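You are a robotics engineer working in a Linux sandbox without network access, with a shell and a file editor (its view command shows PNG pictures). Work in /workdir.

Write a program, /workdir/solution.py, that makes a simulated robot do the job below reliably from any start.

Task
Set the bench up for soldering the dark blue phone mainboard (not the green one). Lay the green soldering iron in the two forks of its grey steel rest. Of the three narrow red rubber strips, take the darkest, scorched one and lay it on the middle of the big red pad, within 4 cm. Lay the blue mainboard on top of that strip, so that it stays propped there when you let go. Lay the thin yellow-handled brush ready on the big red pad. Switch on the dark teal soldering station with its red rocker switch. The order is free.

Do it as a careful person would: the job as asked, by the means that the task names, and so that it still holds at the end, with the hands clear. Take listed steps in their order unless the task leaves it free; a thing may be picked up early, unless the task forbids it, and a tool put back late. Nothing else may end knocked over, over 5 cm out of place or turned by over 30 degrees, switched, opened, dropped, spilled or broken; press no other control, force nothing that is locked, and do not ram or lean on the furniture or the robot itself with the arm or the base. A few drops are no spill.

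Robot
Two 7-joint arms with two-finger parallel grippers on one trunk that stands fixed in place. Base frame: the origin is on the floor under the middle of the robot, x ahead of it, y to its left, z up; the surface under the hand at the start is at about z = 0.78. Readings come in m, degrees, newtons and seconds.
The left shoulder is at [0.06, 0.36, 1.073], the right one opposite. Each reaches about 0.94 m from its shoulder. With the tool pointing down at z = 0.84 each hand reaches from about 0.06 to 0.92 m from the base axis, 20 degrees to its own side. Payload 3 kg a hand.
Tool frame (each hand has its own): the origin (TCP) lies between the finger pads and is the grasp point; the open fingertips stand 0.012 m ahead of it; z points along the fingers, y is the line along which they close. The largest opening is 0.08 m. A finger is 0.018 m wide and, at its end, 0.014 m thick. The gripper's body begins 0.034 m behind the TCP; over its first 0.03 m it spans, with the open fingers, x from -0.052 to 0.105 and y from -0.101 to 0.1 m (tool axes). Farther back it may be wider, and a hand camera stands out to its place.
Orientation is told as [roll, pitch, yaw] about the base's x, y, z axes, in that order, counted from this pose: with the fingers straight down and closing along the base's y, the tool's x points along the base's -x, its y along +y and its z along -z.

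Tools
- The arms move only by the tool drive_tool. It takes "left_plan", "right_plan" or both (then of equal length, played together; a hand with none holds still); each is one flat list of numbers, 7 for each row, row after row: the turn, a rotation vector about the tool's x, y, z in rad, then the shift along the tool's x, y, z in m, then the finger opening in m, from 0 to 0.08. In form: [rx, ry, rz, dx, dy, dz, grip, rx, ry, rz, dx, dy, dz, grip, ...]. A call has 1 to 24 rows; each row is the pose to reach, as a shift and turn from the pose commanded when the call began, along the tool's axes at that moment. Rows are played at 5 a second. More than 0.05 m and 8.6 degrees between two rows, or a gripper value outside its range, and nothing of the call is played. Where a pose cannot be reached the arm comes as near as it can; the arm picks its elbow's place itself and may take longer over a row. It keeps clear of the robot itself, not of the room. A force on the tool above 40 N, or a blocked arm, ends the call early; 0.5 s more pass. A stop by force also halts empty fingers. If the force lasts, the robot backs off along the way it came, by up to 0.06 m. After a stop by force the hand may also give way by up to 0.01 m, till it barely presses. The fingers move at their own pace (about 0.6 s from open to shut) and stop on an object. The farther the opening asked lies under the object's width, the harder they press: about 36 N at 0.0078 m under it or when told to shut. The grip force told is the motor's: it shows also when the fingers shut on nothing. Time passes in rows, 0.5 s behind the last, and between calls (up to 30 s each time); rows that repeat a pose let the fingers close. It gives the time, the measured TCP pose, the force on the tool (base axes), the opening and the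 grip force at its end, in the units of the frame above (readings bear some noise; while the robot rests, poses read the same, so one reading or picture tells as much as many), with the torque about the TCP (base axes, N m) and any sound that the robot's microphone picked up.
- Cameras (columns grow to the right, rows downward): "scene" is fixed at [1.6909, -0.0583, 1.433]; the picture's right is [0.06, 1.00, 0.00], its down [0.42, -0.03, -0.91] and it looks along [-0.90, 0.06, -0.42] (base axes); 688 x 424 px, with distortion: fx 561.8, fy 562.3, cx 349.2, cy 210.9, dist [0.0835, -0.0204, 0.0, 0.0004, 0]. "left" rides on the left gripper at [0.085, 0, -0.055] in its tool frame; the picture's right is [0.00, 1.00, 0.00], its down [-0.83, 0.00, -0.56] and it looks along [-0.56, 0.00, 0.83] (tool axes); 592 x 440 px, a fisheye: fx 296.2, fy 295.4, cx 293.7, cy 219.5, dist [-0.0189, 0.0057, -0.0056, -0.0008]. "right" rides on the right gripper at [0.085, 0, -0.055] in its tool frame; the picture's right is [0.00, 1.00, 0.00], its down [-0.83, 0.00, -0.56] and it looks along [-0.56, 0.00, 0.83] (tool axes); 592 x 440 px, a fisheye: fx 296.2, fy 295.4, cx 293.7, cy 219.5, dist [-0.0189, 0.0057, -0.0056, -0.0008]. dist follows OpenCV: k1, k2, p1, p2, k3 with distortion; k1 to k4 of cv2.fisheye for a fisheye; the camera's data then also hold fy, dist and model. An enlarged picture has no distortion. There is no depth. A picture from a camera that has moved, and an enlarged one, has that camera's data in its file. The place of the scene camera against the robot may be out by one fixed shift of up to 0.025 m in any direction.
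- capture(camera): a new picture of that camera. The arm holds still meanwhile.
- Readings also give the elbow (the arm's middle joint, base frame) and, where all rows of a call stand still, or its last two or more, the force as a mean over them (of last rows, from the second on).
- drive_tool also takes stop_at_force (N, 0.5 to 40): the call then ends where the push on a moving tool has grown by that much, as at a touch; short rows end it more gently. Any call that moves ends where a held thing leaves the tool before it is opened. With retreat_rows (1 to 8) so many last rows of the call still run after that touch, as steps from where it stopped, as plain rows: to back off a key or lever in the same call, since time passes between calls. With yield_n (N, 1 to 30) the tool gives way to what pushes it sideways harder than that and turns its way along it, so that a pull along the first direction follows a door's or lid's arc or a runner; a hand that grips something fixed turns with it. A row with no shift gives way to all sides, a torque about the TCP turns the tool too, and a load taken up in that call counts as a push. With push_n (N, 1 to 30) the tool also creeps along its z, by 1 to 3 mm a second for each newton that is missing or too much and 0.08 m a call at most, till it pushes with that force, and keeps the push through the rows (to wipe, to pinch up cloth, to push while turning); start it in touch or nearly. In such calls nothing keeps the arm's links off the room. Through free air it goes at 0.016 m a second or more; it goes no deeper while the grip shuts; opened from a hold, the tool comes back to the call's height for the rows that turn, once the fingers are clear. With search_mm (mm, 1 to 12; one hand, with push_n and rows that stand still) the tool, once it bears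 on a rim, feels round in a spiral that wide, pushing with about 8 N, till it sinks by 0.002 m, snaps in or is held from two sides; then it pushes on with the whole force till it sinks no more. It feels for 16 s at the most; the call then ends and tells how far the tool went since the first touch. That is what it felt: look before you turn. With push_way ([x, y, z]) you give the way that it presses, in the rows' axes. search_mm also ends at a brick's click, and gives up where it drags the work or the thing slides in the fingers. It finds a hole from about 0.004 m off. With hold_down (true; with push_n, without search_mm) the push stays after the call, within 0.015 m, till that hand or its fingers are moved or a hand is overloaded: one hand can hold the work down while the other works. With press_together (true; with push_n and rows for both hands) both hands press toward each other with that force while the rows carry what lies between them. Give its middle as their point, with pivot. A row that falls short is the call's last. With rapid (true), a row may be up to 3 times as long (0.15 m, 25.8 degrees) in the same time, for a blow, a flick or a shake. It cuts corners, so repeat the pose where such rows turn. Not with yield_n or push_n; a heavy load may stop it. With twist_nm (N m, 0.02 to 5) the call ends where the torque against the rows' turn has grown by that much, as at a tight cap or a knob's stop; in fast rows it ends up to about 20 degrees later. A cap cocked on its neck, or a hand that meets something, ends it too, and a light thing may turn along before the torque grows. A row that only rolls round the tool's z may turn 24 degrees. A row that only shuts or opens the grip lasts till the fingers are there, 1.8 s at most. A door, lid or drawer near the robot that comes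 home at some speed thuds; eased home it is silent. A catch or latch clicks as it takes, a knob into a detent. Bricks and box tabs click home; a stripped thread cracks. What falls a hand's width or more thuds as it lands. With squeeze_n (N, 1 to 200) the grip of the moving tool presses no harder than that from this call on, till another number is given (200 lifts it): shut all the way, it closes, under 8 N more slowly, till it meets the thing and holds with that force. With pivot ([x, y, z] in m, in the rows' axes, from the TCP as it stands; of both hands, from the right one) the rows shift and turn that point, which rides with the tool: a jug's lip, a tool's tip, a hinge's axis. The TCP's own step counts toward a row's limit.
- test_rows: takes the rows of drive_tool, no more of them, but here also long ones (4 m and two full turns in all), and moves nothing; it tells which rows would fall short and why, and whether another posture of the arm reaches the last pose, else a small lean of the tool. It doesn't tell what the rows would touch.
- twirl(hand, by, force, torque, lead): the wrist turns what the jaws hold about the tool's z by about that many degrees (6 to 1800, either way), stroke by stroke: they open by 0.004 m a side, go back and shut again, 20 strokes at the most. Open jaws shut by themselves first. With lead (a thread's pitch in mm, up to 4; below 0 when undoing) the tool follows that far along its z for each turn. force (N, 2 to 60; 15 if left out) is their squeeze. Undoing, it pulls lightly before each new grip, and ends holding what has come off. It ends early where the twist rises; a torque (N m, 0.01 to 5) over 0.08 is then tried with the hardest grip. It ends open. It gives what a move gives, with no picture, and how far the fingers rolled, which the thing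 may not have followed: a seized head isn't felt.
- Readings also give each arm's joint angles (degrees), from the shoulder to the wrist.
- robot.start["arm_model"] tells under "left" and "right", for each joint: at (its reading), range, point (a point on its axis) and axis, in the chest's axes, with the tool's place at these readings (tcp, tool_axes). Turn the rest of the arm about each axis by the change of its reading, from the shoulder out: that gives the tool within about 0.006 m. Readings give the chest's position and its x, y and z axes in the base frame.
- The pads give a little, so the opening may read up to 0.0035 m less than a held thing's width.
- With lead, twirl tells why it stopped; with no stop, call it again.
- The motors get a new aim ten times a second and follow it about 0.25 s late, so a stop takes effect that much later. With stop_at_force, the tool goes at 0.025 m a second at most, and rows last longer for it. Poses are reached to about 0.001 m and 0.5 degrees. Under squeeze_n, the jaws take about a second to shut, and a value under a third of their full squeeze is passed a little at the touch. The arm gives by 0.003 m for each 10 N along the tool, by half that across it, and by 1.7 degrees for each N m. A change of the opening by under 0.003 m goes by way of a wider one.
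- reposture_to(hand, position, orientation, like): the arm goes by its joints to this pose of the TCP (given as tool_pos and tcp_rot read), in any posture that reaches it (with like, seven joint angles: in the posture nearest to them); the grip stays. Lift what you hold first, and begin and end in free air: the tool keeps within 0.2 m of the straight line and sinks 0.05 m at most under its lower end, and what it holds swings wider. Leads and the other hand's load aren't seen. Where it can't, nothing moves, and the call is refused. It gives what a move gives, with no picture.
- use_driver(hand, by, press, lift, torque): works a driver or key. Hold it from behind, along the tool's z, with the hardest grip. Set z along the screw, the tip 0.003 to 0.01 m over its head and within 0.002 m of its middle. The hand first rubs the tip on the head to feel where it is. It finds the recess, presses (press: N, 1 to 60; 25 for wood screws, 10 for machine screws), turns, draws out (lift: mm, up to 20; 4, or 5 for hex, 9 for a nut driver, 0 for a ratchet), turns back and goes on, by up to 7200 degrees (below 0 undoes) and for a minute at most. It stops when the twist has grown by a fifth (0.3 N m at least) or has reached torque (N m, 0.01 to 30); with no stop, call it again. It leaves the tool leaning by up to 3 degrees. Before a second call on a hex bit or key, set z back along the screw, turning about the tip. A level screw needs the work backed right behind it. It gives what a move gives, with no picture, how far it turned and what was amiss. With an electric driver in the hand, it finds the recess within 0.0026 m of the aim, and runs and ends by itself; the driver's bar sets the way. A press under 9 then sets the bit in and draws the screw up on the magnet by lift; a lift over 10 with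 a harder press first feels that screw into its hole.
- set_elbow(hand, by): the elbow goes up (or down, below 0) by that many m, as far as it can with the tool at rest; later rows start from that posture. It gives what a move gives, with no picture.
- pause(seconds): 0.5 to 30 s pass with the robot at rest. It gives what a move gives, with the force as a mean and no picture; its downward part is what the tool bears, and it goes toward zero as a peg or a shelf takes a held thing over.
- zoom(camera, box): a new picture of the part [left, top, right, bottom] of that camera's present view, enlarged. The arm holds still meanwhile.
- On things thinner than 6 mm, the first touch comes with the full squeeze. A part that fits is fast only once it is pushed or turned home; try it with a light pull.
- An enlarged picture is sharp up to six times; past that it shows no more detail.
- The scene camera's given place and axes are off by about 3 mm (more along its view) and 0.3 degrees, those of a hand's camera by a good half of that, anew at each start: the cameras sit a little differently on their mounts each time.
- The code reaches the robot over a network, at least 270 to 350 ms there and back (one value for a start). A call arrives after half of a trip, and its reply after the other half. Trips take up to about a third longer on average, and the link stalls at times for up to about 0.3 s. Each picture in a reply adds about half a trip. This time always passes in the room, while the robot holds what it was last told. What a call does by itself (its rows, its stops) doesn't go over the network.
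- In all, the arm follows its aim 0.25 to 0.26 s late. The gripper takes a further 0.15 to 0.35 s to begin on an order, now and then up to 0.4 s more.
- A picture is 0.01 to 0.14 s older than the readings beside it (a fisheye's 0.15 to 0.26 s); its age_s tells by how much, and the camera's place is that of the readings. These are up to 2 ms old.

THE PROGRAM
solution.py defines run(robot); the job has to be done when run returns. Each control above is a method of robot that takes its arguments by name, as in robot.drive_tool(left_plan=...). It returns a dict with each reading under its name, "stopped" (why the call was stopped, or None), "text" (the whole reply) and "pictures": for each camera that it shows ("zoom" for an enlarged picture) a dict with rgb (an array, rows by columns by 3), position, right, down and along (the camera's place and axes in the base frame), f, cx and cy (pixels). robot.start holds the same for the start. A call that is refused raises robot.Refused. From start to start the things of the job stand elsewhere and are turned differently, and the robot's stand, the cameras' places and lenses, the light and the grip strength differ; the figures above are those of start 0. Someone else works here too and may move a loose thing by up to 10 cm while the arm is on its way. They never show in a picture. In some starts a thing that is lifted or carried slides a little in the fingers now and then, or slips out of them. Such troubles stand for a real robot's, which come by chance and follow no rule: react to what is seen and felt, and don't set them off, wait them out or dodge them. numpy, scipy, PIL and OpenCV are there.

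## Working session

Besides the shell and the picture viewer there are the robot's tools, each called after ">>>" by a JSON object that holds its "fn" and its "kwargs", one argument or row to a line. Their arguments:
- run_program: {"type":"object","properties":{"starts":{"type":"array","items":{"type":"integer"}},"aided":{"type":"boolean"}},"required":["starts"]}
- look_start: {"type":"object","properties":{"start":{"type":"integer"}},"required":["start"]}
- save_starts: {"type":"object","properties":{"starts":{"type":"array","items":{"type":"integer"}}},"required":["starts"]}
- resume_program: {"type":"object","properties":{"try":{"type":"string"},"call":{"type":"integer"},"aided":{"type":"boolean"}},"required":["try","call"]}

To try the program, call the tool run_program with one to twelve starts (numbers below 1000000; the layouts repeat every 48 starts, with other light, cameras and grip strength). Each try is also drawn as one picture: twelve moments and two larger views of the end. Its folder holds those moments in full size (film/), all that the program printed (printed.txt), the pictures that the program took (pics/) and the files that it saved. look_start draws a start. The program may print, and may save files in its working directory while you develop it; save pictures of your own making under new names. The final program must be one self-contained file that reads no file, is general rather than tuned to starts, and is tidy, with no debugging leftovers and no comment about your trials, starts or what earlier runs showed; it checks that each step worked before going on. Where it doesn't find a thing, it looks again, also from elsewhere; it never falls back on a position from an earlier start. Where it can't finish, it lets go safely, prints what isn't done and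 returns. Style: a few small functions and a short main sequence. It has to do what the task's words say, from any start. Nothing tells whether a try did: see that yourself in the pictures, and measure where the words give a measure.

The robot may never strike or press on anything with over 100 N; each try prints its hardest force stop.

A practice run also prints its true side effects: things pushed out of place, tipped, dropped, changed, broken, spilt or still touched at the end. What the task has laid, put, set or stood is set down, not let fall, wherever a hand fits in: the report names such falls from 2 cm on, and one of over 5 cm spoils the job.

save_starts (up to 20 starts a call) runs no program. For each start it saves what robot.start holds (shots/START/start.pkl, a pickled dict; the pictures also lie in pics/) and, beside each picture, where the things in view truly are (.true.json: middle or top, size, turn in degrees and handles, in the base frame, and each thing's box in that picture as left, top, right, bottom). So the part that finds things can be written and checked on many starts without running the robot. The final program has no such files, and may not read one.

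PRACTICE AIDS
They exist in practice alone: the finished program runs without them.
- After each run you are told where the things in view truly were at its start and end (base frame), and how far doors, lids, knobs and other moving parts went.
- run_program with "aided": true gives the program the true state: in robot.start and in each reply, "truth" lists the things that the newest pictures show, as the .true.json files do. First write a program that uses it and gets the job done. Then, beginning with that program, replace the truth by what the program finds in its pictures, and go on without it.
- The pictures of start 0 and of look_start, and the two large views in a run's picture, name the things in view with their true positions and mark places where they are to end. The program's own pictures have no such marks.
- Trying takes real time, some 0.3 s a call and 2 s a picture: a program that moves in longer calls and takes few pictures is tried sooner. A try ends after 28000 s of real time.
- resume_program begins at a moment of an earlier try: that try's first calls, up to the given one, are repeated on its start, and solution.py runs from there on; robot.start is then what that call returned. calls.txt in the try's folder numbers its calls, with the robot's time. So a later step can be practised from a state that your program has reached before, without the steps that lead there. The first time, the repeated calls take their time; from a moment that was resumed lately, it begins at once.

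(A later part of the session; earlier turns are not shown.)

View /workdir/pics/a.png

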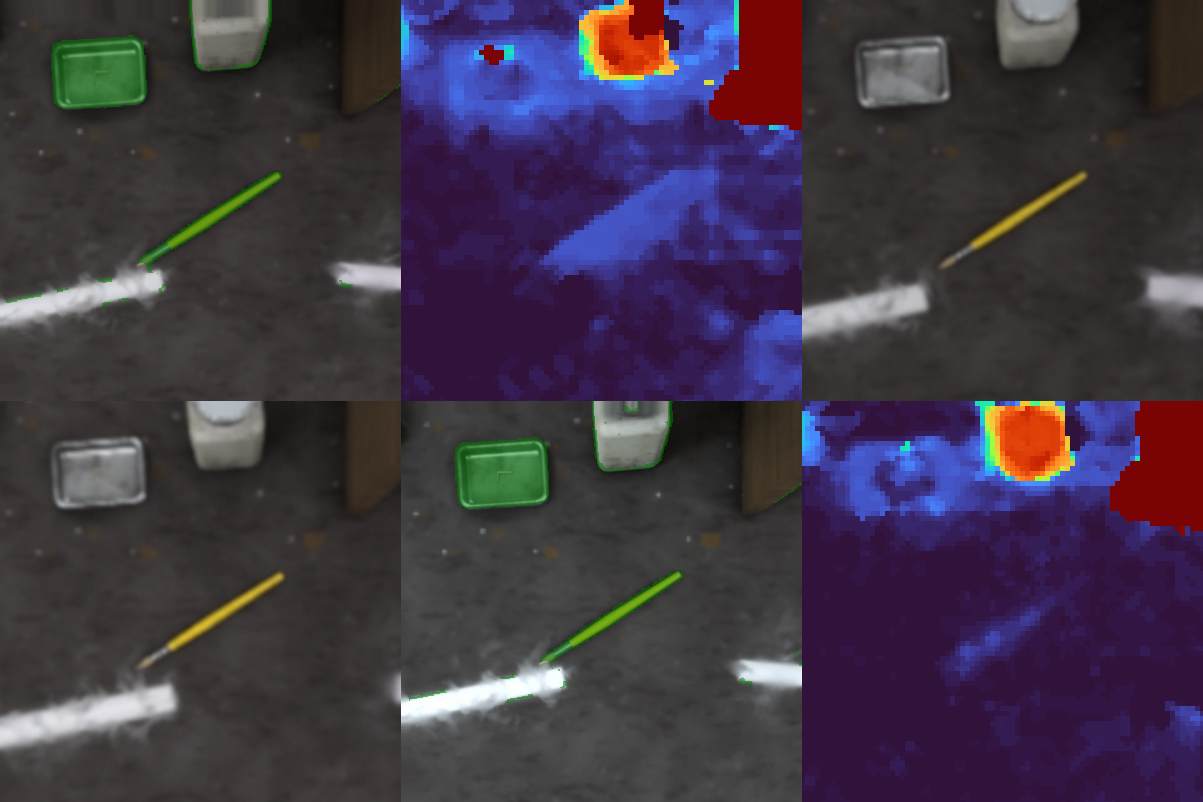

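```bash
cd /workdir && wc -l dev/p1_vision.py dev/p2_motion.py dev/p3_steps.py && cat dev/p1_vision.py
```

```text
  300 dev/p1_vision.py
  230 dev/p2_motion.py
  421 dev/p3_steps.py
  951 total
"""Set the bench up for soldering the blue mainboard.

Things are found by fitting their outlines to top views from the hand cameras. Each is picked up by
the arm that reaches it best, set down by touch, and checked in a new picture.
Lengths are in metres and angles in degrees, in the base frame unless said otherwise.
"""
from collections import namedtuple
from functools import lru_cache, partial
from itertools import product

import cv2
import numpy as np
from scipy import ndimage
from scipy.spatial.transform import Rotation

TABLE = 0.78

Place = namedtuple("Place", "xy yaw")
Cue = namedtuple("Cue", "height outline colour", defaults=[None])  # no colour: edges count
Thing = namedtuple("Thing", "name cues cover good", defaults=[None, 0.5])  # the cover may lie on it
Fit = namedtuple("Fit", "quality place")


class Setback(Exception):
    """A move did not go as planned."""


class Impasse(Setback):
    """Trying again will not help."""


# ---------------------------------------------------------------- what the things look like

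def box(length, width, x=0.0, y=0.0):
    return np.array([[-1, -1], [1, -1], [1, 1], [-1, 1]]) * [length / 2, width / 2] + [x, y]


def polygon(*millimetres):
    return np.reshape(millimetres, (-1, 2)) / 1000


def rod(*millimetres):
    """Outline of a round thing, from pairs of a position along it and the radius there."""
    side = polygon(*millimetres)
    return np.vstack([side, side[::-1] * [1, -1]])


def tint(hues, saturations, values=(0.12, 1)):
    def mask(rgb):
        hue, saturation, value = cv2.split(cv2.cvtColor(rgb, cv2.COLOR_RGB2HSV))
        return (((hue - hues[0]) % 360 <= hues[1] - hues[0])
                & (saturations[0] <= saturation) & (saturation <= saturations[1])
                & (values[0] <= value) & (value <= values[1]))
    return mask


red = tint((-20, 22), (0.25, 1))
yellow = tint((40, 62), (0.4, 1), (0.35, 1))
green = tint((90, 165), (0.4, 1))
cyan = tint((180, 208), (0.4, 1), (0.3, 1))
blue = tint((195, 240), (0.35, 1))
teal = tint((90, 250), (0.02, 0.45), (0.12, 0.6))
grey = tint((0, 360), (0, 0.3), (0, 1))


def navy(rgb):
    return (rgb.max(axis=2) < 0.6) & ~red(rgb) & ~cyan(rgb) & ~green(rgb)


def scorched(rgb):
    """Above zero for rubber that is much darker than the rest in the picture, below for the rest."""
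    rubber = red(rgb)
    glow = cv2.GaussianBlur(rgb[..., 0] - rgb[..., 2], None, 1)
    usual = np.percentile(glow[rubber], 70) if rubber.any() else 1
    return rubber * np.clip((0.8 - glow / usual) / 0.15, -1, 1)


def gleam(rgb):
    """Above zero for grey spots that are lighter than what lies round them."""
    light = np.log(rgb.mean(axis=2) + 0.03)
    return grey(rgb) * np.clip((light - cv2.GaussianBlur(light, None, 10)) / 0.6, 0, 1)


def coloured(height, outline, colour):
    return [Cue(height, outline), Cue(height, outline, colour)]


PAD = Thing("big red pad", coloured(0.008, polygon(
    -112, 84, 0, 80, 105, 72, 111, -73, 0, -78, -113, -82), red))
BOARD = Thing("blue mainboard", coloured(0.010, polygon(
    -30, 21, 31, 20, 29, -16, 24, -21, -9, -20, -10, -13, -17, -13, -17, -18, -26, -18, -30, -13), navy)
    + [Cue(0.010, box(0.004, 0.008, -0.027, -0.013), cyan),
       Cue(0.010, box(0.010, 0.005, 0.023, -0.017), cyan),
       Cue(0.010, box(0.007, 0.005, -0.020, -0.0055), blue),
       Cue(0.010, box(0.007, 0.011, 0.0113, -0.016), grey)])
STRIP = Thing("scorched strip", coloured(0.012, box(0.098, 0.027), scorched), BOARD)
IRON = Thing("soldering iron", coloured(0.017, rod(-51, 7.5, -33, 7.5, -31, 6, 52, 5.5, 76, 3.5), green)
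             + [Cue(0.012, rod(-100, 1.5, -56, 1.5))])
BRUSH = Thing("yellow brush", coloured(0.005, rod(-68, 2.4, 1, 4, 37, 2.7), yellow)
              + [Cue(0.004, rod(38, 2.6, 59, 2.6, 68, 0))])
FORKS = [(-0.04, 0.0), (0.04, 0.0)]
REST = Thing("iron's rest", 2 * [Cue(0.005, box(0.13, 0.05))]
             + [Cue(0.034, box(0.004, 0.004, x, prong), gleam) for x, _ in FORKS for prong in (-0.0205, 0.0205)],
             good=0.54)
SWITCH = Thing("station's switch", coloured(0.048, box(0.083, 0.108, 0.0135, 0.033), teal)
               + coloured(0.053, box(0.020, 0.013), red))


# ---------------------------------------------------------------- seeing

def distance(points, xy):
    return np.linalg.norm(points - xy, axis=-1)


def placed(points, place):
    """Points of a thing's own frame, with the thing lying at the place."""
    cos, sin = np.cos(np.radians(place.yaw)), np.sin(np.radians(place.yaw))
    return np.asarray(points) @ np.array([[cos, sin], [-sin, cos]]) + place.xy


def relative(points, place):
    """Points of the base frame in the frame of a thing lying at the place."""
    return placed(np.asarray(points) - place.xy, Place(0, -place.yaw))


def project(picture, points):
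    """Columns and rows of points in a hand camera's picture, and which of them it shows."""
    rays = np.asarray(points) - picture["position"]
    depth = np.maximum(rays @ picture["along"], 1e-6)
    x, y = rays @ picture["right"] / depth, rays @ picture["down"] / depth
    slope = np.maximum(np.hypot(x, y), 1e-9)
    shown = (y < 0.23) & (slope < 1.5)  # above the fingers and inside the lens
    if picture.get("model") == "fisheye":
        angle = np.arctan(slope)
        scale = angle * np.polyval([*picture["dist"][::-1], 1], angle ** 2) / slope
        x, y = x * scale, y * scale
    column = picture["cx"] + x * picture["f"]
    row = picture["cy"] + y * picture.get("fy", picture["f"])
    rows, columns = picture["rgb"].shape[:2]
    shown &= (column >= 0) & (column <= columns - 1) & (row >= 0) & (row <= rows - 1)
    return np.float32(column), np.float32(row), shown


def grid(centre, cells, step):
    offsets = np.arange(-cells, cells + 1) * step
    return np.dstack(np.meshgrid(offsets, offsets, indexing="ij")) + centre


def top_view(picture, xy, height, colour=None):
    """The picture (or where it has a colour) at a grid of points at a height over the table."""
    column, row, shown = project(picture, np.dstack([xy, np.full(xy.shape[:2], TABLE + height)]))
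    image = np.float32(picture["rgb"]) / 255
    if colour:
        image = np.float32(colour(cv2.GaussianBlur(image, None, 0.6)))
    stride = np.median(np.hypot(np.diff(column), np.diff(row)))
    image = cv2.GaussianBlur(image, None, np.clip(0.35 * stride, 0.3, 3))
    return cv2.remap(image, column, row, cv2.INTER_LINEAR, borderMode=cv2.BORDER_REPLICATE), shown


def evidence(picture, xy, cue):
    """Per grid point: the cue's colour, or else the direction of the edge as a doubled angle."""
    view, shown = top_view(picture, xy, cue.height, cue.colour)
    if cue.colour:
        return view * shown
    logs, tensor = np.log(view + 0.03), 0
    for plane in (logs.mean(axis=2), logs[..., 0] - logs[..., 2]):
        dx, dy = np.gradient(plane)
        tensor = tensor + np.dstack([dx * dx - dy * dy, 2 * dx * dy, dx * dx + dy * dy])
    tensor = cv2.GaussianBlur(tensor, None, 1)
    return np.float32(tensor[..., :2] / (tensor[..., 2:] + 0.04 ** 2) * shown[..., None])


def area(outline, cells, step):
    """Mask of an outline on a grid round the origin."""
    corners = np.int32((outline[:, ::-1] / step + cells) * 16)
    return cv2.fillPoly(np.zeros((2 * cells + 1,) * 2, np.float32), [corners], 1, shift=4)


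def stencil(cue, yaw, cells, step):
    """Weights on the evidence: colour inside the outline and not round it, or edges along it."""
    outline = placed(cue.outline, Place(0, yaw))
    if cue.colour:
        inside = area(outline, cells, step)
        rim = cv2.dilate(inside, np.ones((7, 7))) - inside
        return inside / inside.sum() - 0.4 * rim / rim.sum()
    sides = np.roll(outline, -1, axis=0) - outline
    counts = np.int32(np.hypot(*sides.T) / step * 2) + 1
    spots = np.repeat(sides / counts[:, None], counts, axis=0).cumsum(axis=0) + outline[0]
    angles = np.repeat(2 * np.arctan2(sides[:, 1], sides[:, 0]), counts)
    weights = np.zeros((2 * cells + 1, 2 * cells + 1, 2), np.float32)
    np.add.at(weights, tuple(np.int32(np.rint(spots / step) + cells).T),
              -np.c_[np.cos(angles), np.sin(angles)] / len(spots))
    return weights


def cue_fits(picture, cue, centre, cells, step, yaws, hidden):
    """How well the cue fits at each yaw and grid point, judged by the part of it that is not hidden."""
    size = int(np.hypot(*cue.outline.T).max() / step) + 5
    xy = grid(centre, cells + size, step)
    image = np.atleast_3d(evidence(picture, xy, cue))
    stencils = [np.atleast_3d(stencil(cue, yaw, size, step)) for yaw in yaws]
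    seen = np.ones(xy.shape[:2], np.float32) if hidden is None else np.float32(~hidden(xy))
    fits = np.array([cv2.matchTemplate(image * seen[..., None], weights, cv2.TM_CCORR) for weights in stencils])
    if hidden is not None:
        parts = (np.linalg.norm(weights, axis=2) for weights in stencils)
        fits /= np.clip([cv2.matchTemplate(seen, part / part.sum(), cv2.TM_CCORR) for part in parts], 0.4, 1)
    return fits.clip(0.01)


def best_fits(picture, thing, centre, reach, step, yaws, hidden):
    """The few places within reach of the centre where all cues of the thing fit, the best first."""
    cells, fits = int(reach / step), 1
    for cue in thing.cues:
        fits = fits * cue_fits(picture, cue, centre, cells, step, yaws, hidden)
    xy, best = grid(centre, cells, step), fits.max(axis=0) ** (1 / len(thing.cues))
    peaks = np.argwhere((best == ndimage.maximum_filter(best, 25)) & (best > 0.7 * best.max()))
    peaks = peaks[np.argsort(-best[tuple(peaks.T)])[:8]]
    return [Fit(best[i, j], Place(xy[i, j], yaws[fits[:, i, j].argmax()])) for i, j in peaks]


def find(picture, thing, centre, reach, good=None):
    """Where the picture shows the thing within reach of the centre, or None."""
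    cover = thing.cover and find(picture, thing.cover, centre, reach)
    hidden = partial(covers, thing.cover, cover, margin=0.002) if cover else None
    rough = best_fits(picture, thing, centre, reach, 0.0025, np.arange(-180, 180, 4), hidden)
    fine = [best_fits(picture, thing, near.xy, 0.035, 0.001, near.yaw + np.r_[-4:5, 176:185], hidden)[0]
            for _, near in rough]
    quality, place = max(fine, key=lambda fit: fit.quality)
    return place if quality > (good or thing.good) else None


def covers(thing, place, xy, margin=0.0):
    """Which of the points lie within the length and width of the thing at the place, if it has one."""
    if place is None:
        return np.zeros(np.shape(xy)[:-1], bool)
    outline, points = np.vstack([cue.outline for cue in thing.cues]), relative(xy, place)
    return np.all((points + margin >= outline.min(axis=0)) & (points - margin <= outline.max(axis=0)), -1)


class Ground:
    """Which points of a millimetre grid are taken, and how much room there is round the others."""

    def __init__(self, xy, taken):
        self.xy, self.taken = xy, taken
        self.room = np.float32(ndimage.distance_transform_edt(~taken)) / 1000

    def plus(self, thing, place, margin=0.0):
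        return Ground(self.xy, self.taken | covers(thing, place, self.xy, margin))

    def minus(self, thing, place, margin=0.003):
        return Ground(self.xy, self.taken & ~covers(thing, place, self.xy, margin))

    def on(self, thing, place, margin=-0.004):
        return Ground(self.xy, self.taken | ~covers(thing, place, self.xy, margin))

    def crowding(self, points):
        """A cost for each footprint (its points along the last axis but one): 0 free, 2 touching, 8 covered."""
        cells = np.int32((points - self.xy[0, 0]) * 1000 + 0.5).clip(0, len(self.xy) - 1)
        room = self.room[cells[..., 0], cells[..., 1]]
        least = room.min(axis=-1)
        return 1.5 * (1 - least / 0.005).clip(0) ** 2 + 0.5 * np.exp(-least / 0.012) + 6 * (room == 0).mean(axis=-1)


def outlined(view):
    """What has a long sharp outline, as things do and stains and shadows do not."""
    logs = np.log(view + 0.03)
    sharp = abs(cv2.GaussianBlur(logs, None, 0.7) - cv2.GaussianBlur(logs, None, 1.8)).max(axis=2) > 0.06
    parts, _ = ndimage.label(ndimage.binary_closing(sharp, np.ones((3, 3))))
    things = ndimage.binary_fill_holes((parts > 0) & (np.bincount(parts.ravel())[parts] > 90))
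    return ndimage.binary_erosion(things, iterations=2)


def ground_in(picture, pad):
    """The ground that a close picture shows: all is taken that is not bare pad, mat or table."""
    xy = grid(picture["position"][:2], 200, 0.001)
    rubber, mat = (top_view(picture, xy, 0.007, colour)[0] > 0.6 for colour in (red, cyan))
    table = ~outlined(top_view(picture, xy, 0.005)[0])
    near = covers(PAD, pad, xy, 0.08)
    outline = cv2.findNonZero(cv2.erode(np.uint8((rubber | mat) & near), np.ones((5, 5))))
    on_mat = np.zeros(near.shape, np.uint8)
    if outline is not None:
        cv2.fillConvexPoly(on_mat, cv2.convexHull(outline), 1)
    inside, rim = covers(PAD, pad, xy, -0.008), covers(PAD, pad, xy, 0.002)
    level = mat & covers(PAD, pad, xy, (0.2, 0))  # farther out the mat has ribs
    seamless = cv2.morphologyEx(np.uint8(rubber & rim | level), cv2.MORPH_CLOSE, np.ones((5, 5))) > 0
    return Ground(xy, ~np.select([inside, on_mat > 0, near], [rubber, seamless, True], table))


def stereo(first, second, step=0.00125):
    """Points above the table, from two wide pictures taken a little apart at one height."""
    baseline = (second["position"] - first["position"])[:2]
    length = np.linalg.norm(baseline)
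    frame = Place(first["position"][:2], np.degrees(np.arctan2(*baseline[::-1])) - 90)
    xy = placed(grid(0, 480, step), frame)
    (left, shown), (right, _) = top_view(first, xy, 0), top_view(second, xy, 0)
    matcher = cv2.StereoSGBM_create(-int(length / step), 112, 5, 600, 3600, 1, 0, 15, 150, 1)
    shift = matcher.compute(np.uint8(left * 255), np.uint8(right * 255)) / 16 * step
    good = shown & (shift > 0)
    ground = np.c_[xy[good], np.full(good.sum(), TABLE)]
    return ground + (first["position"] - ground) * (shift[good] / (length + shift[good]))[:, None]
```

```bash
cd /workdir && cat dev/p2_motion.py
```

```text
# ---------------------------------------------------------------- moving
# A pose is [x, y, z, yaw, pitch] of the TCP; the pitch is a lean about the line the fingers close on.

TIP = 0.012
CAMERA = np.array([0.085, 0, -0.055])
LOOK_PITCH = 20  # the camera looks straight down at a pitch of 34
OPEN = 0.08


def block(*spans):
    """Points that fill a block, given by its span along each axis."""
    return np.array(list(product(*(np.linspace(a, b, int((b - a) / 0.012) + 2) for a, b in spans))))


HAND = np.vstack([
    block((-0.022, 0.022), (-0.101, 0.101), (-0.05, -0.034)),
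    block((-0.028, 0.028), (-0.101, 0.101), (-0.10, -0.06)),
    block((-0.052, -0.03), (-0.017, 0.017), (-0.082, -0.046)),
    block((0.06, 0.11), (-0.016, 0.016), (-0.09, -0.05)),
    block((-0.044, 0.044), (-0.044, 0.088), (-0.155, -0.10)),
    block((-0.06, 0.06), (-0.06, 0.06), (-0.18, -0.155))])
WRIST = np.vstack([block((-0.035, 0.035), (-0.11, 0.04), (-0.058, -0.058)),  # in base axes
                   block((-0.058, 0.058), (-0.125, 0.058), (-0.03, -0.03))])


@lru_cache
def hand_shape(opening, down_to):
    """Points of the hand in the tool frame, with its fingers down to the given z."""
    return np.vstack([HAND, block((-0.009, 0.009), (-opening / 2 - 0.026, opening / 2 + 0.026), (-0.034, -0.02)),
                      block((-0.009, 0.009), (-opening / 2 - 0.016, opening / 2 + 0.016), (-0.02, down_to))])


@lru_cache
def axes(yaw, pitch):
    return Rotation.from_euler("yz", [pitch, yaw], degrees=True).as_matrix() * [-1, 1, -1]


def at_height(pose, z):
    return np.r_[pose[:2], z, pose[3:]]


def count_near(pose, others, reach, angle):
    return sum(distance((pose - other) / [reach, reach, 0.2, angle, angle], 0) < 1 for other in others)


def line(start, end, step):
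    """Poses from the start (left out) to the end, each within one row's reach of the last."""
    rows = max(np.linalg.norm((end - start)[:3]) / step, np.linalg.norm((end - start)[3:]) / 8, 1)
    return list(np.linspace(start, end, int(np.ceil(rows)) + 1)[1:])


class Relief:
    """How high the bench and the things on it stand, as far as they have been seen."""
    CORNER, STEP = np.array([0.0, -0.8]), 0.004

    def __init__(self):
        self.heights, self.widened = np.full((330, 430), TABLE), {}

    def cells(self, points):
        cells = np.int32((points[:, :2] - self.CORNER) / self.STEP)
        return tuple(cells.clip(0, np.subtract(self.heights.shape, 1)).T)

    def add(self, points):
        seen = np.zeros_like(self.heights)
        np.maximum.at(seen, self.cells(points), points[:, 2])
        self.heights, self.widened = np.maximum(self.heights, ndimage.median_filter(seen, 3)), {}

    def depth(self, points, margin):
        """How deep the points lie in the relief, when that is widened (or narrowed) by the margin."""
        if margin not in self.widened:
            spread = ndimage.maximum_filter if margin > 0 else ndimage.minimum_filter
            self.widened[margin] = spread(self.heights, 2 * round(abs(margin) / self.STEP) + 1)
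        return (self.widened[margin][self.cells(points)] - points[:, 2]).max()


class Arm:
    def __init__(self, robot, side, relief):
        self.robot, self.side, self.relief = robot, side, relief
        self.sign = 1 if side == "left" else -1
        self.shoulder = np.add(robot.start["chest position"], [0.06, 0.36 * self.sign, 0])
        self.mid_yaw, self.opening, self.camera_error, self.blocked = -75 * self.sign, OPEN, None, []
        self.read(robot.start)
        self.first_posture = self.posture

    def read(self, reply):
        roll, pitch, yaw = angles = reply[self.side + "_tcp_rot"]
        self.pose = np.r_[reply[self.side + "_tool_pos"], self.wrapped(yaw), pitch]
        self.axes = Rotation.from_euler("xyz", angles, degrees=True).as_matrix() * [-1, 1, -1]
        self.width, self.posture = reply[self.side + "_width"], reply[self.side + "_joint angles"]
        self.view = None

    def wrapped(self, yaw):
        return (yaw - self.mid_yaw + 180) % 360 - 180 + self.mid_yaw

    def joints(self, pose):
        """Where the last joint and the middle of the wrist are at the pose."""
        along = axes(*pose[3:])[:, 2]
        last = pose[:3] - 0.207 * along
        across = last - self.shoulder - along * ((last - self.shoulder) @ along)
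        return last, last - 0.088 * across / np.linalg.norm(across)

    def points(self, pose, shape):
        """Points of the wrist and of a shape that rides on the tool, at the pose."""
        return np.vstack([self.joints(pose)[1] + WRIST * [1, self.sign, 1], pose[:3] + shape @ axes(*pose[3:]).T])

    def overreach(self, pose):
        """Above zero where the arm would be stretched, cramped or twisted, or has fallen short before."""
        last, wrist = self.joints(pose)
        x, y, _ = last - self.shoulder
        twist = abs(pose[3] - np.degrees(np.arctan2(y, x)) + 45 * self.sign)
        return max(distance(wrist, self.shoulder) - 0.705, (0.32 - np.hypot(x, y)) / 10, (twist - 148) / 100,
                   0.24 - np.hypot(x, y + 0.72 * self.sign), 0.01 * count_near(pose, self.blocked, 0.06, 40))

    def drawn_in(self, pose):
        """The pose, brought towards the shoulder as far as the arm needs."""
        inward = np.r_[self.shoulder[:2] - pose[:2], 0, 0, 0]
        shifted = (pose + share * inward for share in np.arange(0, 0.5, 0.01))
        return next((near for near in shifted if not self.overreach(near)), pose)

    def row(self, pose):
        turn = Rotation.from_matrix(self.axes.T @ axes(*pose[3:])).as_rotvec()
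        return np.r_[turn, (pose - self.pose)[:3] @ self.axes, self.opening]

    def follow(self, poses, **options):
        """Drive through the poses; True if a touch that was asked for ended the move."""
        for first in range(0, len(poses), 20):
            options[self.side + "_plan"] = np.ravel([self.row(p) for p in poses[first:first + 20]]).tolist()
            reply = self.robot.drive_tool(**options)
            self.read(reply)
            if reply["stopped"] and "stop_at_force" in options and "left the tool" not in reply["stopped"]:
                return True
            if reply["stopped"]:
                raise Setback(reply["stopped"])
            if any("out of reach" in key for key in reply):
                self.blocked.append(self.pose)
                raise Setback("a pose is out of reach")
        return False

    def jaws(self, opening, **options):
        self.opening = min(opening, OPEN)
        self.follow([self.pose] * 3, **options)

    def lift(self, height):
        self.follow(line(self.pose, at_height(self.pose, self.pose[2] + height), 0.01))

    def travel(self, goal, load=np.empty((0, 3)), step=0.04):
        """Rise, pass over what stands between, and come down to the goal as far as it is clear."""
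        shape = np.vstack([hand_shape(self.width if len(load) else self.opening, TIP), load])
        level = max(self.pose[2], goal[2])
        across = line(at_height(self.pose, level), at_height(goal, level), step)
        way = np.array([self.pose, *map(self.drawn_in, across), goal])
        needed = [pose[2] + self.relief.depth(self.points(pose, shape), 0.016) + 0.012 for pose in way]
        way[:, 2] = np.maximum(ndimage.maximum_filter1d(needed, 3), way[:, 2])
        stops = [self.pose, *way, at_height(way[-1], max(goal[2], needed[-1]))]
        self.follow([pose for start, end in zip(stops, stops[1:]) for pose in line(start, end, step)]
                    + stops[-1:] * 2)

    def touch(self, pose, force=2):
        """Go down gently at the pose until something is felt."""
        for rise, step in ((0.016, 0.005), (-0.015, 0.002)):
            if self.follow(line(self.pose, at_height(pose, pose[2] + rise), step), stop_at_force=force):
                return
        raise Setback("nothing was felt under the hand")

    def grasp(self, width, squeeze):
        """Shut slowly to the width, as the fingertips are dragging on the ground, and only then squeeze."""
        for _ in range(6):
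            self.jaws(0, squeeze_n=7)
            if self.width < width + 0.004:
                break
        self.jaws(0, squeeze_n=squeeze)

    def let_go(self, opening):
        self.lift(0.0008)
        self.jaws(opening)
        self.lift(0.03)

    def get_clear(self):
        """Set down whatever is still held, and bring the hand and the elbow up."""
        if self.opening == 0 and self.width > 0.002:
            self.lift(0.001)
            self.follow(line(self.pose, at_height(self.pose, TABLE), 0.003), stop_at_force=2)
            self.lift(0.0008)
            self.jaws(self.width + 0.006)
        self.read(self.robot.set_elbow(hand=self.side, by=0.3))
        self.travel(self.drawn_in(at_height(self.pose, self.pose[2] + 0.03)))

    def look(self, xy, enlarged=True, yaws=None):
        """A picture from right above a point."""
        def pose_for(yaw):
            camera = np.r_[xy, TABLE + (0.31 if enlarged else 0.4)]
            return np.r_[camera - axes(yaw, LOOK_PITCH) @ CAMERA, yaw, LOOK_PITCH]

        def effort(pose):
            near = self.drawn_in(pose)
            return 1e5 * self.overreach(near) + 4e3 * distance(near, pose) + abs(pose[3] - self.pose[3])

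        if abs(self.posture[2]) > 60:  # the upper arm is winding up, or the elbow has swung out
            self.park()
        poses = map(pose_for, yaws or range(self.mid_yaw - 120, self.mid_yaw + 121, 15))
        self.opening = OPEN
        self.travel(self.drawn_in(min(poses, key=effort)))
        if enlarged:
            lens = self.robot.start["pictures"][self.side]
            below = int(lens["cx"]), max(int(lens["cy"] - lens["f"] * np.radians(34 - LOOK_PITCH)), 135)
            reply = self.robot.zoom(camera=self.side, box=[n + side for side in (-135, 135) for n in below])
        else:
            reply = self.robot.capture(camera=self.side)
        picture = dict(reply["pictures"]["zoom" if enlarged else self.side])
        if self.camera_error is not None:
            picture["position"] = picture["position"] - [*placed(self.camera_error, Place(0, self.pose[3])), 0]
        self.view = picture if enlarged else None
        return picture

    def calibrate(self, thing, xy):
        """Learn the camera's sideways error from how a thing seems to shift when the hand turns round."""
        yaws = sorted((self.mid_yaw - 90, self.mid_yaw + 90), key=lambda yaw: abs(yaw - self.pose[3]))
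        first, second = (find(self.look(xy, yaws=[yaw]), thing, xy, 0.02) for yaw in yaws)
        if first and second and distance(second.xy, first.xy) < 0.015:
            self.camera_error, self.view = relative(second.xy, Place(first.xy, yaws[1])) / 2, None

    def park(self):
        """Go high to the side, and take up the posture that the arm began in."""
        aside = [0.48, 0.5 * self.sign, TABLE + 0.42]
        self.travel(self.drawn_in(at_height(self.pose, aside[2])))
        self.read(self.robot.reposture_to(hand=self.side, position=aside, orientation=[0, 0, 0],
                                          like=list(self.first_posture)))
```

```bash
cd /workdir && cat dev/p3_steps.py
```

```text
# ---------------------------------------------------------------- handling

Grip = namedtuple("Grip", "cost spot turn pitch skew aside width play")  # closing takes up the skew and the aside
Handling = namedtuple("Handling", "slack squeeze droop grips")  # slack: how far above the ground the fingers may stop
Plan = namedtuple("Plan", "cost grip start goal place", defaults=[None, None])


def grips(along, width, turns=(0, 180), pitches=(0,), skews=(0,), asides=(0,), across=(0,), play=11, lever=45, cost=0):
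    """Ways to hold a thing, from millimetres in its own frame; plain ones near its middle cost least."""
    return [Grip(cost + (x * x + y * y) / lever ** 2 + abs(aside / 20) + abs(pitch / 60) + abs(skew / 30),
                 (x / 1000, y / 1000), turn, pitch, skew, aside / 1000, width / 1000, play / 1000)
            for x, y, turn, pitch, skew, aside in product(along, across, turns, pitches, skews, asides)]


def brush_grips(spacing, cost=0, **options):
    """The brush tapers, and it droops when held far from its middle."""
    return [grip for x in range(-60, 61, spacing) for grip in grips(
        [x], np.interp(x, (-68, 1, 37), (4.8, 8, 5.4)), pitches=(0, -12, 12, -20, 20, -27, 27),
        cost=cost + 0.7 * (abs(x) > 30), **options)]


PAD_TOP, SEAT_TOP, STRIP_THICKNESS = TABLE + 0.008, TABLE + 0.024, 0.008
FINGER_ROOM = (0.004, 0.02)  # kept free at the ends and sides of a thing that is still to be gripped
HANDLING = {
    IRON.name: Handling(0.008, 200, 0, grips(range(0, 21, 5), 12)),
    STRIP.name: Handling(0.0018, 200, 0.4, grips(range(-20, 21, 4), 27, play=14, lever=10)),
    BOARD.name: Handling(0.0018, 15, 0, grips(range(-15, 19, 3), 43.7, lever=20)
                         + grips(range(-15, 19, 3), 43.7, play=5, lever=20, cost=0.6)
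                         + grips([0], 63, (90, 270), across=range(0, 16, 3), lever=20, cost=1.5)),
    BRUSH.name: Handling(0.0035, 200, 0.4, brush_grips(6, skews=range(-45, 46, 15)) + brush_grips(6, play=3, cost=0.4)
                         + brush_grips(12, skews=range(-45, 46, 15), asides=(-24, -12, 12, 24)))}


def gap(grip):
    """How far the fingers open to go down round the thing."""
    skew = np.radians(abs(grip.skew))
    return grip.width / np.cos(skew) + 0.018 * np.tan(skew) + 2 * abs(grip.aside) + grip.play


def fingertips(opening):
    """Points of the two fingertips, round the TCP."""
    tip = np.array(list(product(np.linspace(-0.009, 0.009, 6), opening / 2 + np.linspace(0.001, 0.014, 5))))
    return np.vstack([tip, -tip])


def body(thing, rim=0):
    """Points that fill the thing's outline, and so many rows of them round it."""
    mask = np.max([area(cue.outline, 30, 0.004) for cue in thing.cues], axis=0)
    return grid(0, 30, 0.004)[ndimage.maximum_filter(mask, 2 * rim + 1) > 0]


def sweep(points, place, grip, hand):
    """What the fingers and a thing's points pass over, as shutting brings the thing in line with the hand."""
    spot, passed = placed(grip.spot, place), []
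    for share in (0.25, 0.5, 0.75, 1):
        passed += [placed(points - grip.spot, Place(spot + share * (hand.xy - spot), place.yaw + share * grip.skew)),
                   placed(fingertips((1 - share) * gap(grip)), hand)]
    return np.vstack(passed)


class Bench:
    """The two arms, and what they have seen of the bench."""
    LOOKOUTS = [(0.55, -0.12), (0.40, 0.0), (0.58, 0.25), (0.76, 0.27),
                (0.42, 0.28), (0.40, -0.25), (0.72, -0.05), (0.88, 0.1), (0.86, 0.45)]

    def __init__(self, robot):
        self.relief, self.hints, self.tried, self.carried, self.pad = Relief(), {}, [], [], None
        self.arm, self.spare = Arm(robot, "left", self.relief), Arm(robot, "right", self.relief)
        self.troubles = (Setback, robot.Refused)

    def take_arm(self, spots):
        """Change arms if the spare one reaches the spots more easily; the other gets out of the way."""
        def strain(arm):
            return max([0.2] + [abs(distance(arm.shoulder[:2], xy) - 0.56) for xy in spots])

        if strain(self.spare) < strain(self.arm):
            self.arm.park()
            self.arm, self.spare = self.spare, self.arm

    def attend(self, *things):
        """Get the arm ready that suits the things."""
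        self.take_arm([self.hints[thing.name] for thing in things if thing.name in self.hints])
        if self.arm.camera_error is None:
            self.pad = self.locate(PAD)
            self.arm.calibrate(PAD, self.pad.xy)

    def scan(self, xy):
        """Add the surroundings of a point to the relief, and return a wide picture of them."""
        first = self.arm.look(np.add(xy, [0, -0.025]), False, [0, -180 * self.arm.sign])
        second = self.arm.look(np.add(xy, [0, 0.025]), False, [self.arm.pose[3]])
        self.relief.add(stereo(first, second))
        return first

    def leads(self, thing):
        """Points worth a close look: where the thing last was, then what wide pictures suggest."""
        if thing.name in self.hints:
            yield self.hints[thing.name]
        near = self.hints.get(thing.name, self.arm.pose[:2])
        for xy in [near] + sorted(self.LOOKOUTS, key=lambda xy: distance(near, xy)):
            self.take_arm([xy])
            place = find(self.arm.look(xy, enlarged=False), thing, xy, 0.3, good=0.4)
            if place and place.xy[0] > 0.2:  # nearer than that is the robot itself
                yield place.xy

    def locate(self, thing):
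        """Where the thing lies now; the arm's view is then a close picture of it."""
        def in_view(xy):
            return self.arm.view and distance(self.arm.view["position"][:2], xy) < 0.08

        for xy in self.leads(thing):
            place = find(self.arm.view if in_view(xy) else self.arm.look(xy), thing, xy, 0.12)
            if place and not in_view(place.xy):
                place = find(self.arm.look(place.xy), thing, place.xy, 0.12)
            if place:
                self.hints[thing.name] = place.xy
                return place
        raise Impasse(f"the {thing.name} is nowhere to be seen")

    def sight(self, thing):
        """Where the thing lies now, and the ground round it."""
        place = self.locate(thing)
        self.pad = place if thing is PAD else self.pad
        return place, ground_in(self.arm.view, self.pad)

    def pose_for(self, place, grip, level):
        """The pose for the grip on a thing at the place, with the fingertips at the level."""
        lean, yaw = np.radians(abs(grip.pitch)), self.arm.wrapped(place.yaw + grip.turn + grip.skew)
        xy = placed([0, grip.aside], Place(placed(grip.spot, place), yaw))
        return np.r_[xy, level + TIP * np.cos(lean) + 0.009 * np.sin(lean), yaw, grip.pitch]

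    def hazard(self, pose, opening):
        """A cost for a pose that is hard to reach or brings the hand close to something."""
        cost, points = 300 * self.arm.overreach(pose), self.arm.points(pose, hand_shape(opening, -0.006))
        for margin, weight in ((-0.008, 12), (-0.004, 5), (0.0, 3), (0.004, 2), (0.008, 1), (0.016, 0.5)):
            cost += weight * np.clip((self.relief.depth(points, margin) + 0.003) / 0.015, 0, 1)
        return cost

    def picks(self, thing, place, ground):
        """The best few ways to pick the thing up where it lies, as plans without a goal."""
        points, plans = body(thing), []
        ground, around = ground.minus(thing, place), ground.minus(thing, place, 0.007)
        for grip in sorted(grip for grip in HANDLING[thing.name].grips if gap(grip) <= OPEN):
            if len(plans) == 10 and grip.cost > plans[-1].cost:
                break
            on_pad = covers(PAD, self.pad, placed(grip.spot, place), 0.025)
            start = self.pose_for(place, grip, PAD_TOP if on_pad else TABLE)
            hand = Place(start[:2], start[3])
            cost = grip.cost + self.hazard(start, gap(grip)) + 1.5 * count_near(start, self.tried, 0.008, 20)
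            cost += 2 * ground.crowding(placed(fingertips(gap(grip)), hand))
            if grip.skew or grip.aside:
                cost += 3 * around.crowding(sweep(points, place, grip, hand))
            plans = sorted(plans + [Plan(cost, grip, start)], key=lambda plan: plan.cost)[:10]
        return plans

    def plan(self, thing, picks, spots, yaws, level, ground=None, distaste=0):
        """The best way to bring the thing to one of the spots, at one of the yaws, on the ground there."""
        plans, around, on_pad = [], np.asarray(spots)[:, None], ground and ground.on(PAD, self.pad)
        for yaw in yaws:
            costs = np.zeros(len(spots)) + distaste
            if ground:
                costs += 2 * on_pad.crowding(around + placed(body(thing, rim=1), Place(0, yaw)))
            best = np.argsort(costs)[:60]
            for cost, grip, start, *_ in picks:
                tips = placed(fingertips(grip.width + 0.01), Place(grip.spot, grip.turn))
                totals = cost + costs[best]
                if ground:
                    totals += ground.crowding(around[best] + placed(tips, Place(0, yaw)))
                place = Place(spots[best[totals.argmin()]], yaw)
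                goal = self.pose_for(place, grip._replace(skew=0, aside=0), level)
                total = totals.min() + self.hazard(goal, grip.width + 0.01) + abs(goal[3] - start[3]) / 600
                plans.append(Plan(total, grip, start, goal, place))
        return min(plans, key=lambda plan: plan.cost)

    def plan_on_pad(self, thing, picks, ground, distaste, level=PAD_TOP):
        """The best way to bring the thing to a free spot on the pad; distaste rates the spots."""
        spots = placed(grid(0, 28, 0.0035).reshape(-1, 2), self.pad)
        spots = spots[covers(PAD, self.pad, spots, -0.015) & (distaste(spots) < 8)]
        yaws = self.pad.yaw + np.arange(0, 360, 10)
        return self.plan(thing, picks, spots, yaws, level, ground, distaste(spots))

    def exposure(self, spots):
        """A cost for spots in the middle of the pad or towards the edge of the table."""
        return 10 * ((0.08 - distance(spots, self.pad.xy)).clip(0) + (self.pad.xy[0] - spots[:, 0]).clip(0))

    def pick_up(self, thing, plan):
        arm, handling = self.arm, HANDLING[thing.name]
        arm.opening = gap(plan.grip)
        if self.hazard(plan.start, arm.opening) > 15:
            raise Impasse(f"there is no safe way to get at the {thing.name}")
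        arm.travel(at_height(plan.start, plan.start[2] + 0.03))
        arm.touch(plan.start)
        failures = count_near(plan.start, self.tried[:-1], 0.02, 400)
        if arm.pose[2] > plan.start[2] + handling.slack + 0.0015 * failures:
            raise Setback(f"a finger came down on something at the {thing.name}")
        arm.grasp(plan.grip.width, handling.squeeze)
        if not -0.0045 < arm.width - plan.grip.width < 0.002:
            raise Setback(f"the fingers did not close well on the {thing.name}")

    def carry(self, thing, plan, force=2):
        """Pick the thing up, bring it over low, and set it down by touch."""
        self.tried.append(plan.start)
        self.pick_up(thing, plan)
        flat = relative(body(thing), Place(plan.grip.spot, plan.grip.turn))
        load = np.c_[flat, -TIP - HANDLING[thing.name].droop * abs(flat[:, 0])] @ axes(0, plan.grip.pitch)
        try:
            self.arm.travel(at_height(plan.goal, plan.goal[2] + 0.02), load, step=0.02)
            for _ in range(4):  # a touch far too high is not yet the ground taking the thing over
                self.arm.touch(plan.goal, force)
                if self.arm.pose[2] < plan.goal[2] + 0.006:
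                    break
        finally:
            self.hints[thing.name] = self.arm.pose[:2]
        self.arm.let_go(self.arm.width + 0.01)
        self.tried.pop()
        self.carried.append(thing.name)

    def freed(self, strip, ground):
        """Where the strip can be gripped: as it lies, or slid along its length, facing that way."""
        def free_run(end):
            lane = [placed(box(0.002, 0.012, 0.056 + run), end) for run in np.arange(0, 0.062, 0.002)]
            return 0.002 * np.cumprod(ground.crowding(np.array(lane)) < 2.1).sum()

        ahead = max((strip, Place(strip.xy, strip.yaw + 180)), key=free_run)
        if self.picks(STRIP, strip, ground)[0].cost < 4 or free_run(ahead) < 0.008:
            return strip
        return Place(placed([free_run(ahead), 0], ahead), ahead.yaw)

    def slide(self, strip, goal):
        """Push the strip by its end to the goal, with the fingers shut."""
        def behind(xy, offset):
            return np.r_[placed([-offset, 0], Place(xy, goal.yaw)), PAD_TOP + TIP + 0.001, yaw, 0]

        arm = self.arm
        yaw = arm.mid_yaw + (goal.yaw - arm.mid_yaw) % 180 - 90
        start, arm.opening = behind(strip.xy, 0.068), 0
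        arm.travel(at_height(start, start[2] + 0.025))
        arm.follow(line(arm.pose, start, 0.004) + [start], stop_at_force=3)
        arm.follow([start] + line(start, behind(goal.xy, 0.064), 0.005), stop_at_force=12)
        self.hints[STRIP.name] = behind(arm.pose[:2], -0.064)[:2]
        arm.follow([behind(arm.pose[:2], 0.004)])
        arm.lift(0.03)

    def roomier(self, board, ground):
        """Where the board is best gripped: as it lies, or drawn a little way over the pad."""
        def cost(place):
            lane = [placed(body(BOARD), Place(xy, board.yaw)) for xy in np.linspace(board.xy, place.xy, 4)[1:]]
            return (2 + distance(place.xy, board.xy) / 0.04 + 2 * floor.crowding(np.vstack(lane))
                    + self.picks(BOARD, place, bare)[0].cost)

        bare, as_it_lies = ground.minus(BOARD, board), self.picks(BOARD, board, ground)[0].cost
        if as_it_lies < 4:
            return board
        floor = bare.on(PAD, self.pad)
        best = min((Place(placed([way, 0], Place(board.xy, heading)), board.yaw)
                    for way, heading in product((0.012, 0.024, 0.036), range(0, 360, 30))), key=cost)
        return best if cost(best) < as_it_lies else board

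    def move_board(self, board, ground, plan):
        """Carry the board as planned or, if it is hemmed in, draw it free under the shut fingertips."""
        arm, goal = self.arm, self.roomier(board, ground)
        if goal is board:
            return self.carry(BOARD, plan)
        top, arm.opening = np.r_[board.xy, PAD_TOP + TIP + 0.003, plan.start[3], 0], 0
        way = (goal.xy - board.xy) * (1 + 0.006 / distance(goal.xy, board.xy))  # the board lags behind
        arm.travel(at_height(top, top[2] + 0.025))
        arm.touch(top)
        arm.follow([arm.pose] * 3 + line(arm.pose, arm.pose + [*way, 0, 0, 0], 0.003), push_n=3)
        arm.lift(0.03)

    def recover(self):
        for _ in range(3):
            try:
                return self.arm.get_clear()
            except self.troubles as error:
                print(f"The hand is not clear yet: {error}")


# ---------------------------------------------------------------- the steps
# Each step looks whether its goal holds and returns True if so; if not, it makes one move towards it.

def survey(bench):
    bench.spare.park()
    for xy, things in zip(bench.LOOKOUTS, [[SWITCH], [PAD, STRIP, BOARD, IRON, REST], [BRUSH], [BRUSH]]):
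        picture = bench.scan(xy)
        for thing in things:
            place = thing.name not in bench.hints and find(picture, thing, xy, 0.28, good=0.5)
            if place:
                bench.hints[thing.name] = place.xy
    return True


def iron_on_rest(bench):
    bench.attend(IRON, REST)
    rest = bench.locate(REST)
    iron, ground = bench.sight(IRON)
    along, across = relative(placed(FORKS, rest), iron).T
    if abs(across).max() < 0.011 and along.min() > -0.052 and along.max() < 0.065:
        return True
    yaw = rest.yaw + 180 * round((iron.yaw - rest.yaw) / 180)  # the cord stays on its side
    bench.carry(IRON, bench.plan(IRON, bench.picks(IRON, iron, ground), [rest.xy], [yaw], SEAT_TOP), force=3)


def strip_plan(bench, strip, beside, middle):
    """The best way to bring the strip to the middle of the pad, given the ground at both ends."""
    def off_middle(xy):
        return distance(xy, bench.pad.xy) / 0.12 + 9 * (distance(xy, bench.pad.xy) > 0.03)

    outward = -np.sign(relative(bench.pad.xy, strip)[1])  # shutting must not shove the strip against the pad
    picks = bench.picks(STRIP, Place(placed([0, 0.003 * outward], strip), strip.yaw), beside)
    return bench.plan_on_pad(STRIP, picks, middle, off_middle, PAD_TOP + 0.004)


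def board_gives_way(bench, strip, loose, direct, beside, middle):
    """Lay the board aside if it lies on the strip or hinders the direct plan for it; True if so."""
    board, around = bench.sight(BOARD)
    bare, points = middle.minus(BOARD, board), placed(body(BOARD), board)
    afterwards = strip_plan(bench, loose, beside.minus(BOARD, board), bare)
    left_over = bare.plus(STRIP, strip).plus(STRIP, loose, FINGER_ROOM).plus(STRIP, afterwards.place, FINGER_ROOM)
    picks = bench.picks(BOARD, board, around.plus(STRIP, strip))
    aside = bench.plan_on_pad(BOARD, picks, left_over, bench.exposure)
    detour = 0.5 + aside.cost - picks[0].cost + 3 * bench.carried.count(BOARD.name)
    shared = points[covers(STRIP, strip, points, -0.003)]
    needed = around.crowding(shared) > 5 if len(shared) else detour + afterwards.cost < direct.cost
    if needed:
        bench.move_board(board, around.plus(STRIP, strip), aside)
    return needed


def strip_on_pad(bench):
    bench.attend(PAD, STRIP, BOARD)
    pad, middle = bench.sight(PAD)
    board = find(bench.arm.view, BOARD, pad.xy, 0.15)
    strip, beside = bench.sight(STRIP)
    if distance(strip.xy, pad.xy) < 0.036:
        return True
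    beside, middle = beside.minus(STRIP, strip), middle.minus(STRIP, strip, 0)
    loose = bench.freed(strip, beside.minus(BOARD, board))
    direct = strip_plan(bench, loose, beside, middle.plus(BOARD, board, FINGER_ROOM))
    if board and board_gives_way(bench, strip, loose, direct, beside, middle):
        return False
    if loose is strip:
        bench.carry(STRIP, direct)
    else:
        bench.slide(strip, loose)


def board_on_strip(bench):
    bench.attend(STRIP, BOARD)
    strip, middle = bench.sight(STRIP)
    if distance(strip.xy, bench.pad.xy) > 0.04:
        raise Impasse("there is no strip on the middle of the pad")
    board, around = bench.sight(BOARD)
    if np.all(abs(relative(board.xy, strip)) < [0.025, 0.008]):
        return True
    around, along = around.plus(STRIP, strip), np.linspace(-0.009, 0.009, 7)
    spots, yaws = placed(np.c_[along, 0 * along], strip), strip.yaw + np.arange(0, 360, 90)
    plan = bench.plan(BOARD, bench.picks(BOARD, board, around), spots, yaws, PAD_TOP + STRIP_THICKNESS,
                      middle.minus(BOARD, board).minus(STRIP, strip), abs(along) / 0.01)
    bench.move_board(board, around, plan)


def brush_on_pad(bench):
    bench.attend(PAD, BRUSH)
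    pad, ground = bench.sight(PAD)
    strip = find(bench.arm.view, STRIP, pad.xy, 0.12)
    brush = bench.locate(BRUSH)
    if covers(PAD, pad, placed([(-0.05, 0), (0.05, 0)], brush), -0.004).all():
        return True
    bench.scan(pad.xy)
    bench.scan(brush.xy)
    picks, ground = bench.picks(BRUSH, *bench.sight(BRUSH)), ground.minus(BRUSH, brush).plus(STRIP, strip)
    bench.carry(BRUSH, bench.plan_on_pad(BRUSH, picks, ground, bench.exposure))


def lamp_lit(picture, switch):
    def brightness(spot):
        return np.median(top_view(picture, placed(grid(spot, 2, 0.0007), switch), 0.049)[0].max(axis=2))

    housing, *lamps = map(brightness, [(-0.018, 0.02), (0.033, 0.007), (0.033, -0.007)])
    return max(lamps) > max(0.55, 1.6 * housing)


def station_on(bench):
    bench.attend(SWITCH)
    switch, arm = bench.locate(SWITCH), bench.arm
    if lamp_lit(arm.view, switch):
        return True
    yaw = arm.mid_yaw + (switch.yaw - arm.mid_yaw + 90) % 180 - 90
    press, arm.opening = np.r_[placed([0.013, 0], switch), TABLE + 0.053 + TIP, yaw, 0], 0
    arm.travel(at_height(press, press[2] + 0.03))
    arm.touch(press, force=8)
    arm.lift(0.04)


def achieve(bench, step):
    """Repeat a step until its goal is seen to hold; the number of moves made, or None if it never does."""
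    for moves in range(8):
        try:
            if step(bench):
                return moves
        except bench.troubles as error:
            print(f"{step.__name__}: {error}")
            bench.recover()
            if isinstance(error, Impasse):
                break
    return None


def run(robot):
    bench = Bench(robot)
    if achieve(bench, survey) is None:
        print("Nothing is done: the bench could not be surveyed.")
        return
    laying = [iron_on_rest, strip_on_pad, board_on_strip, brush_on_pad]
    moves = {step: achieve(bench, step) for step in laying + [station_on]}
    for _ in range(2):  # look it all over again, until a round finds nothing to put right
        moves.update({step: achieve(bench, step) for step in laying})
        if not any(moves[step] for step in laying):
            break
    undone = [step.__name__.replace("_", " ") for step, made in moves.items() if made is None]
    print("Not done: " + ", ".join(undone) if undone else "The bench is set up.")
```

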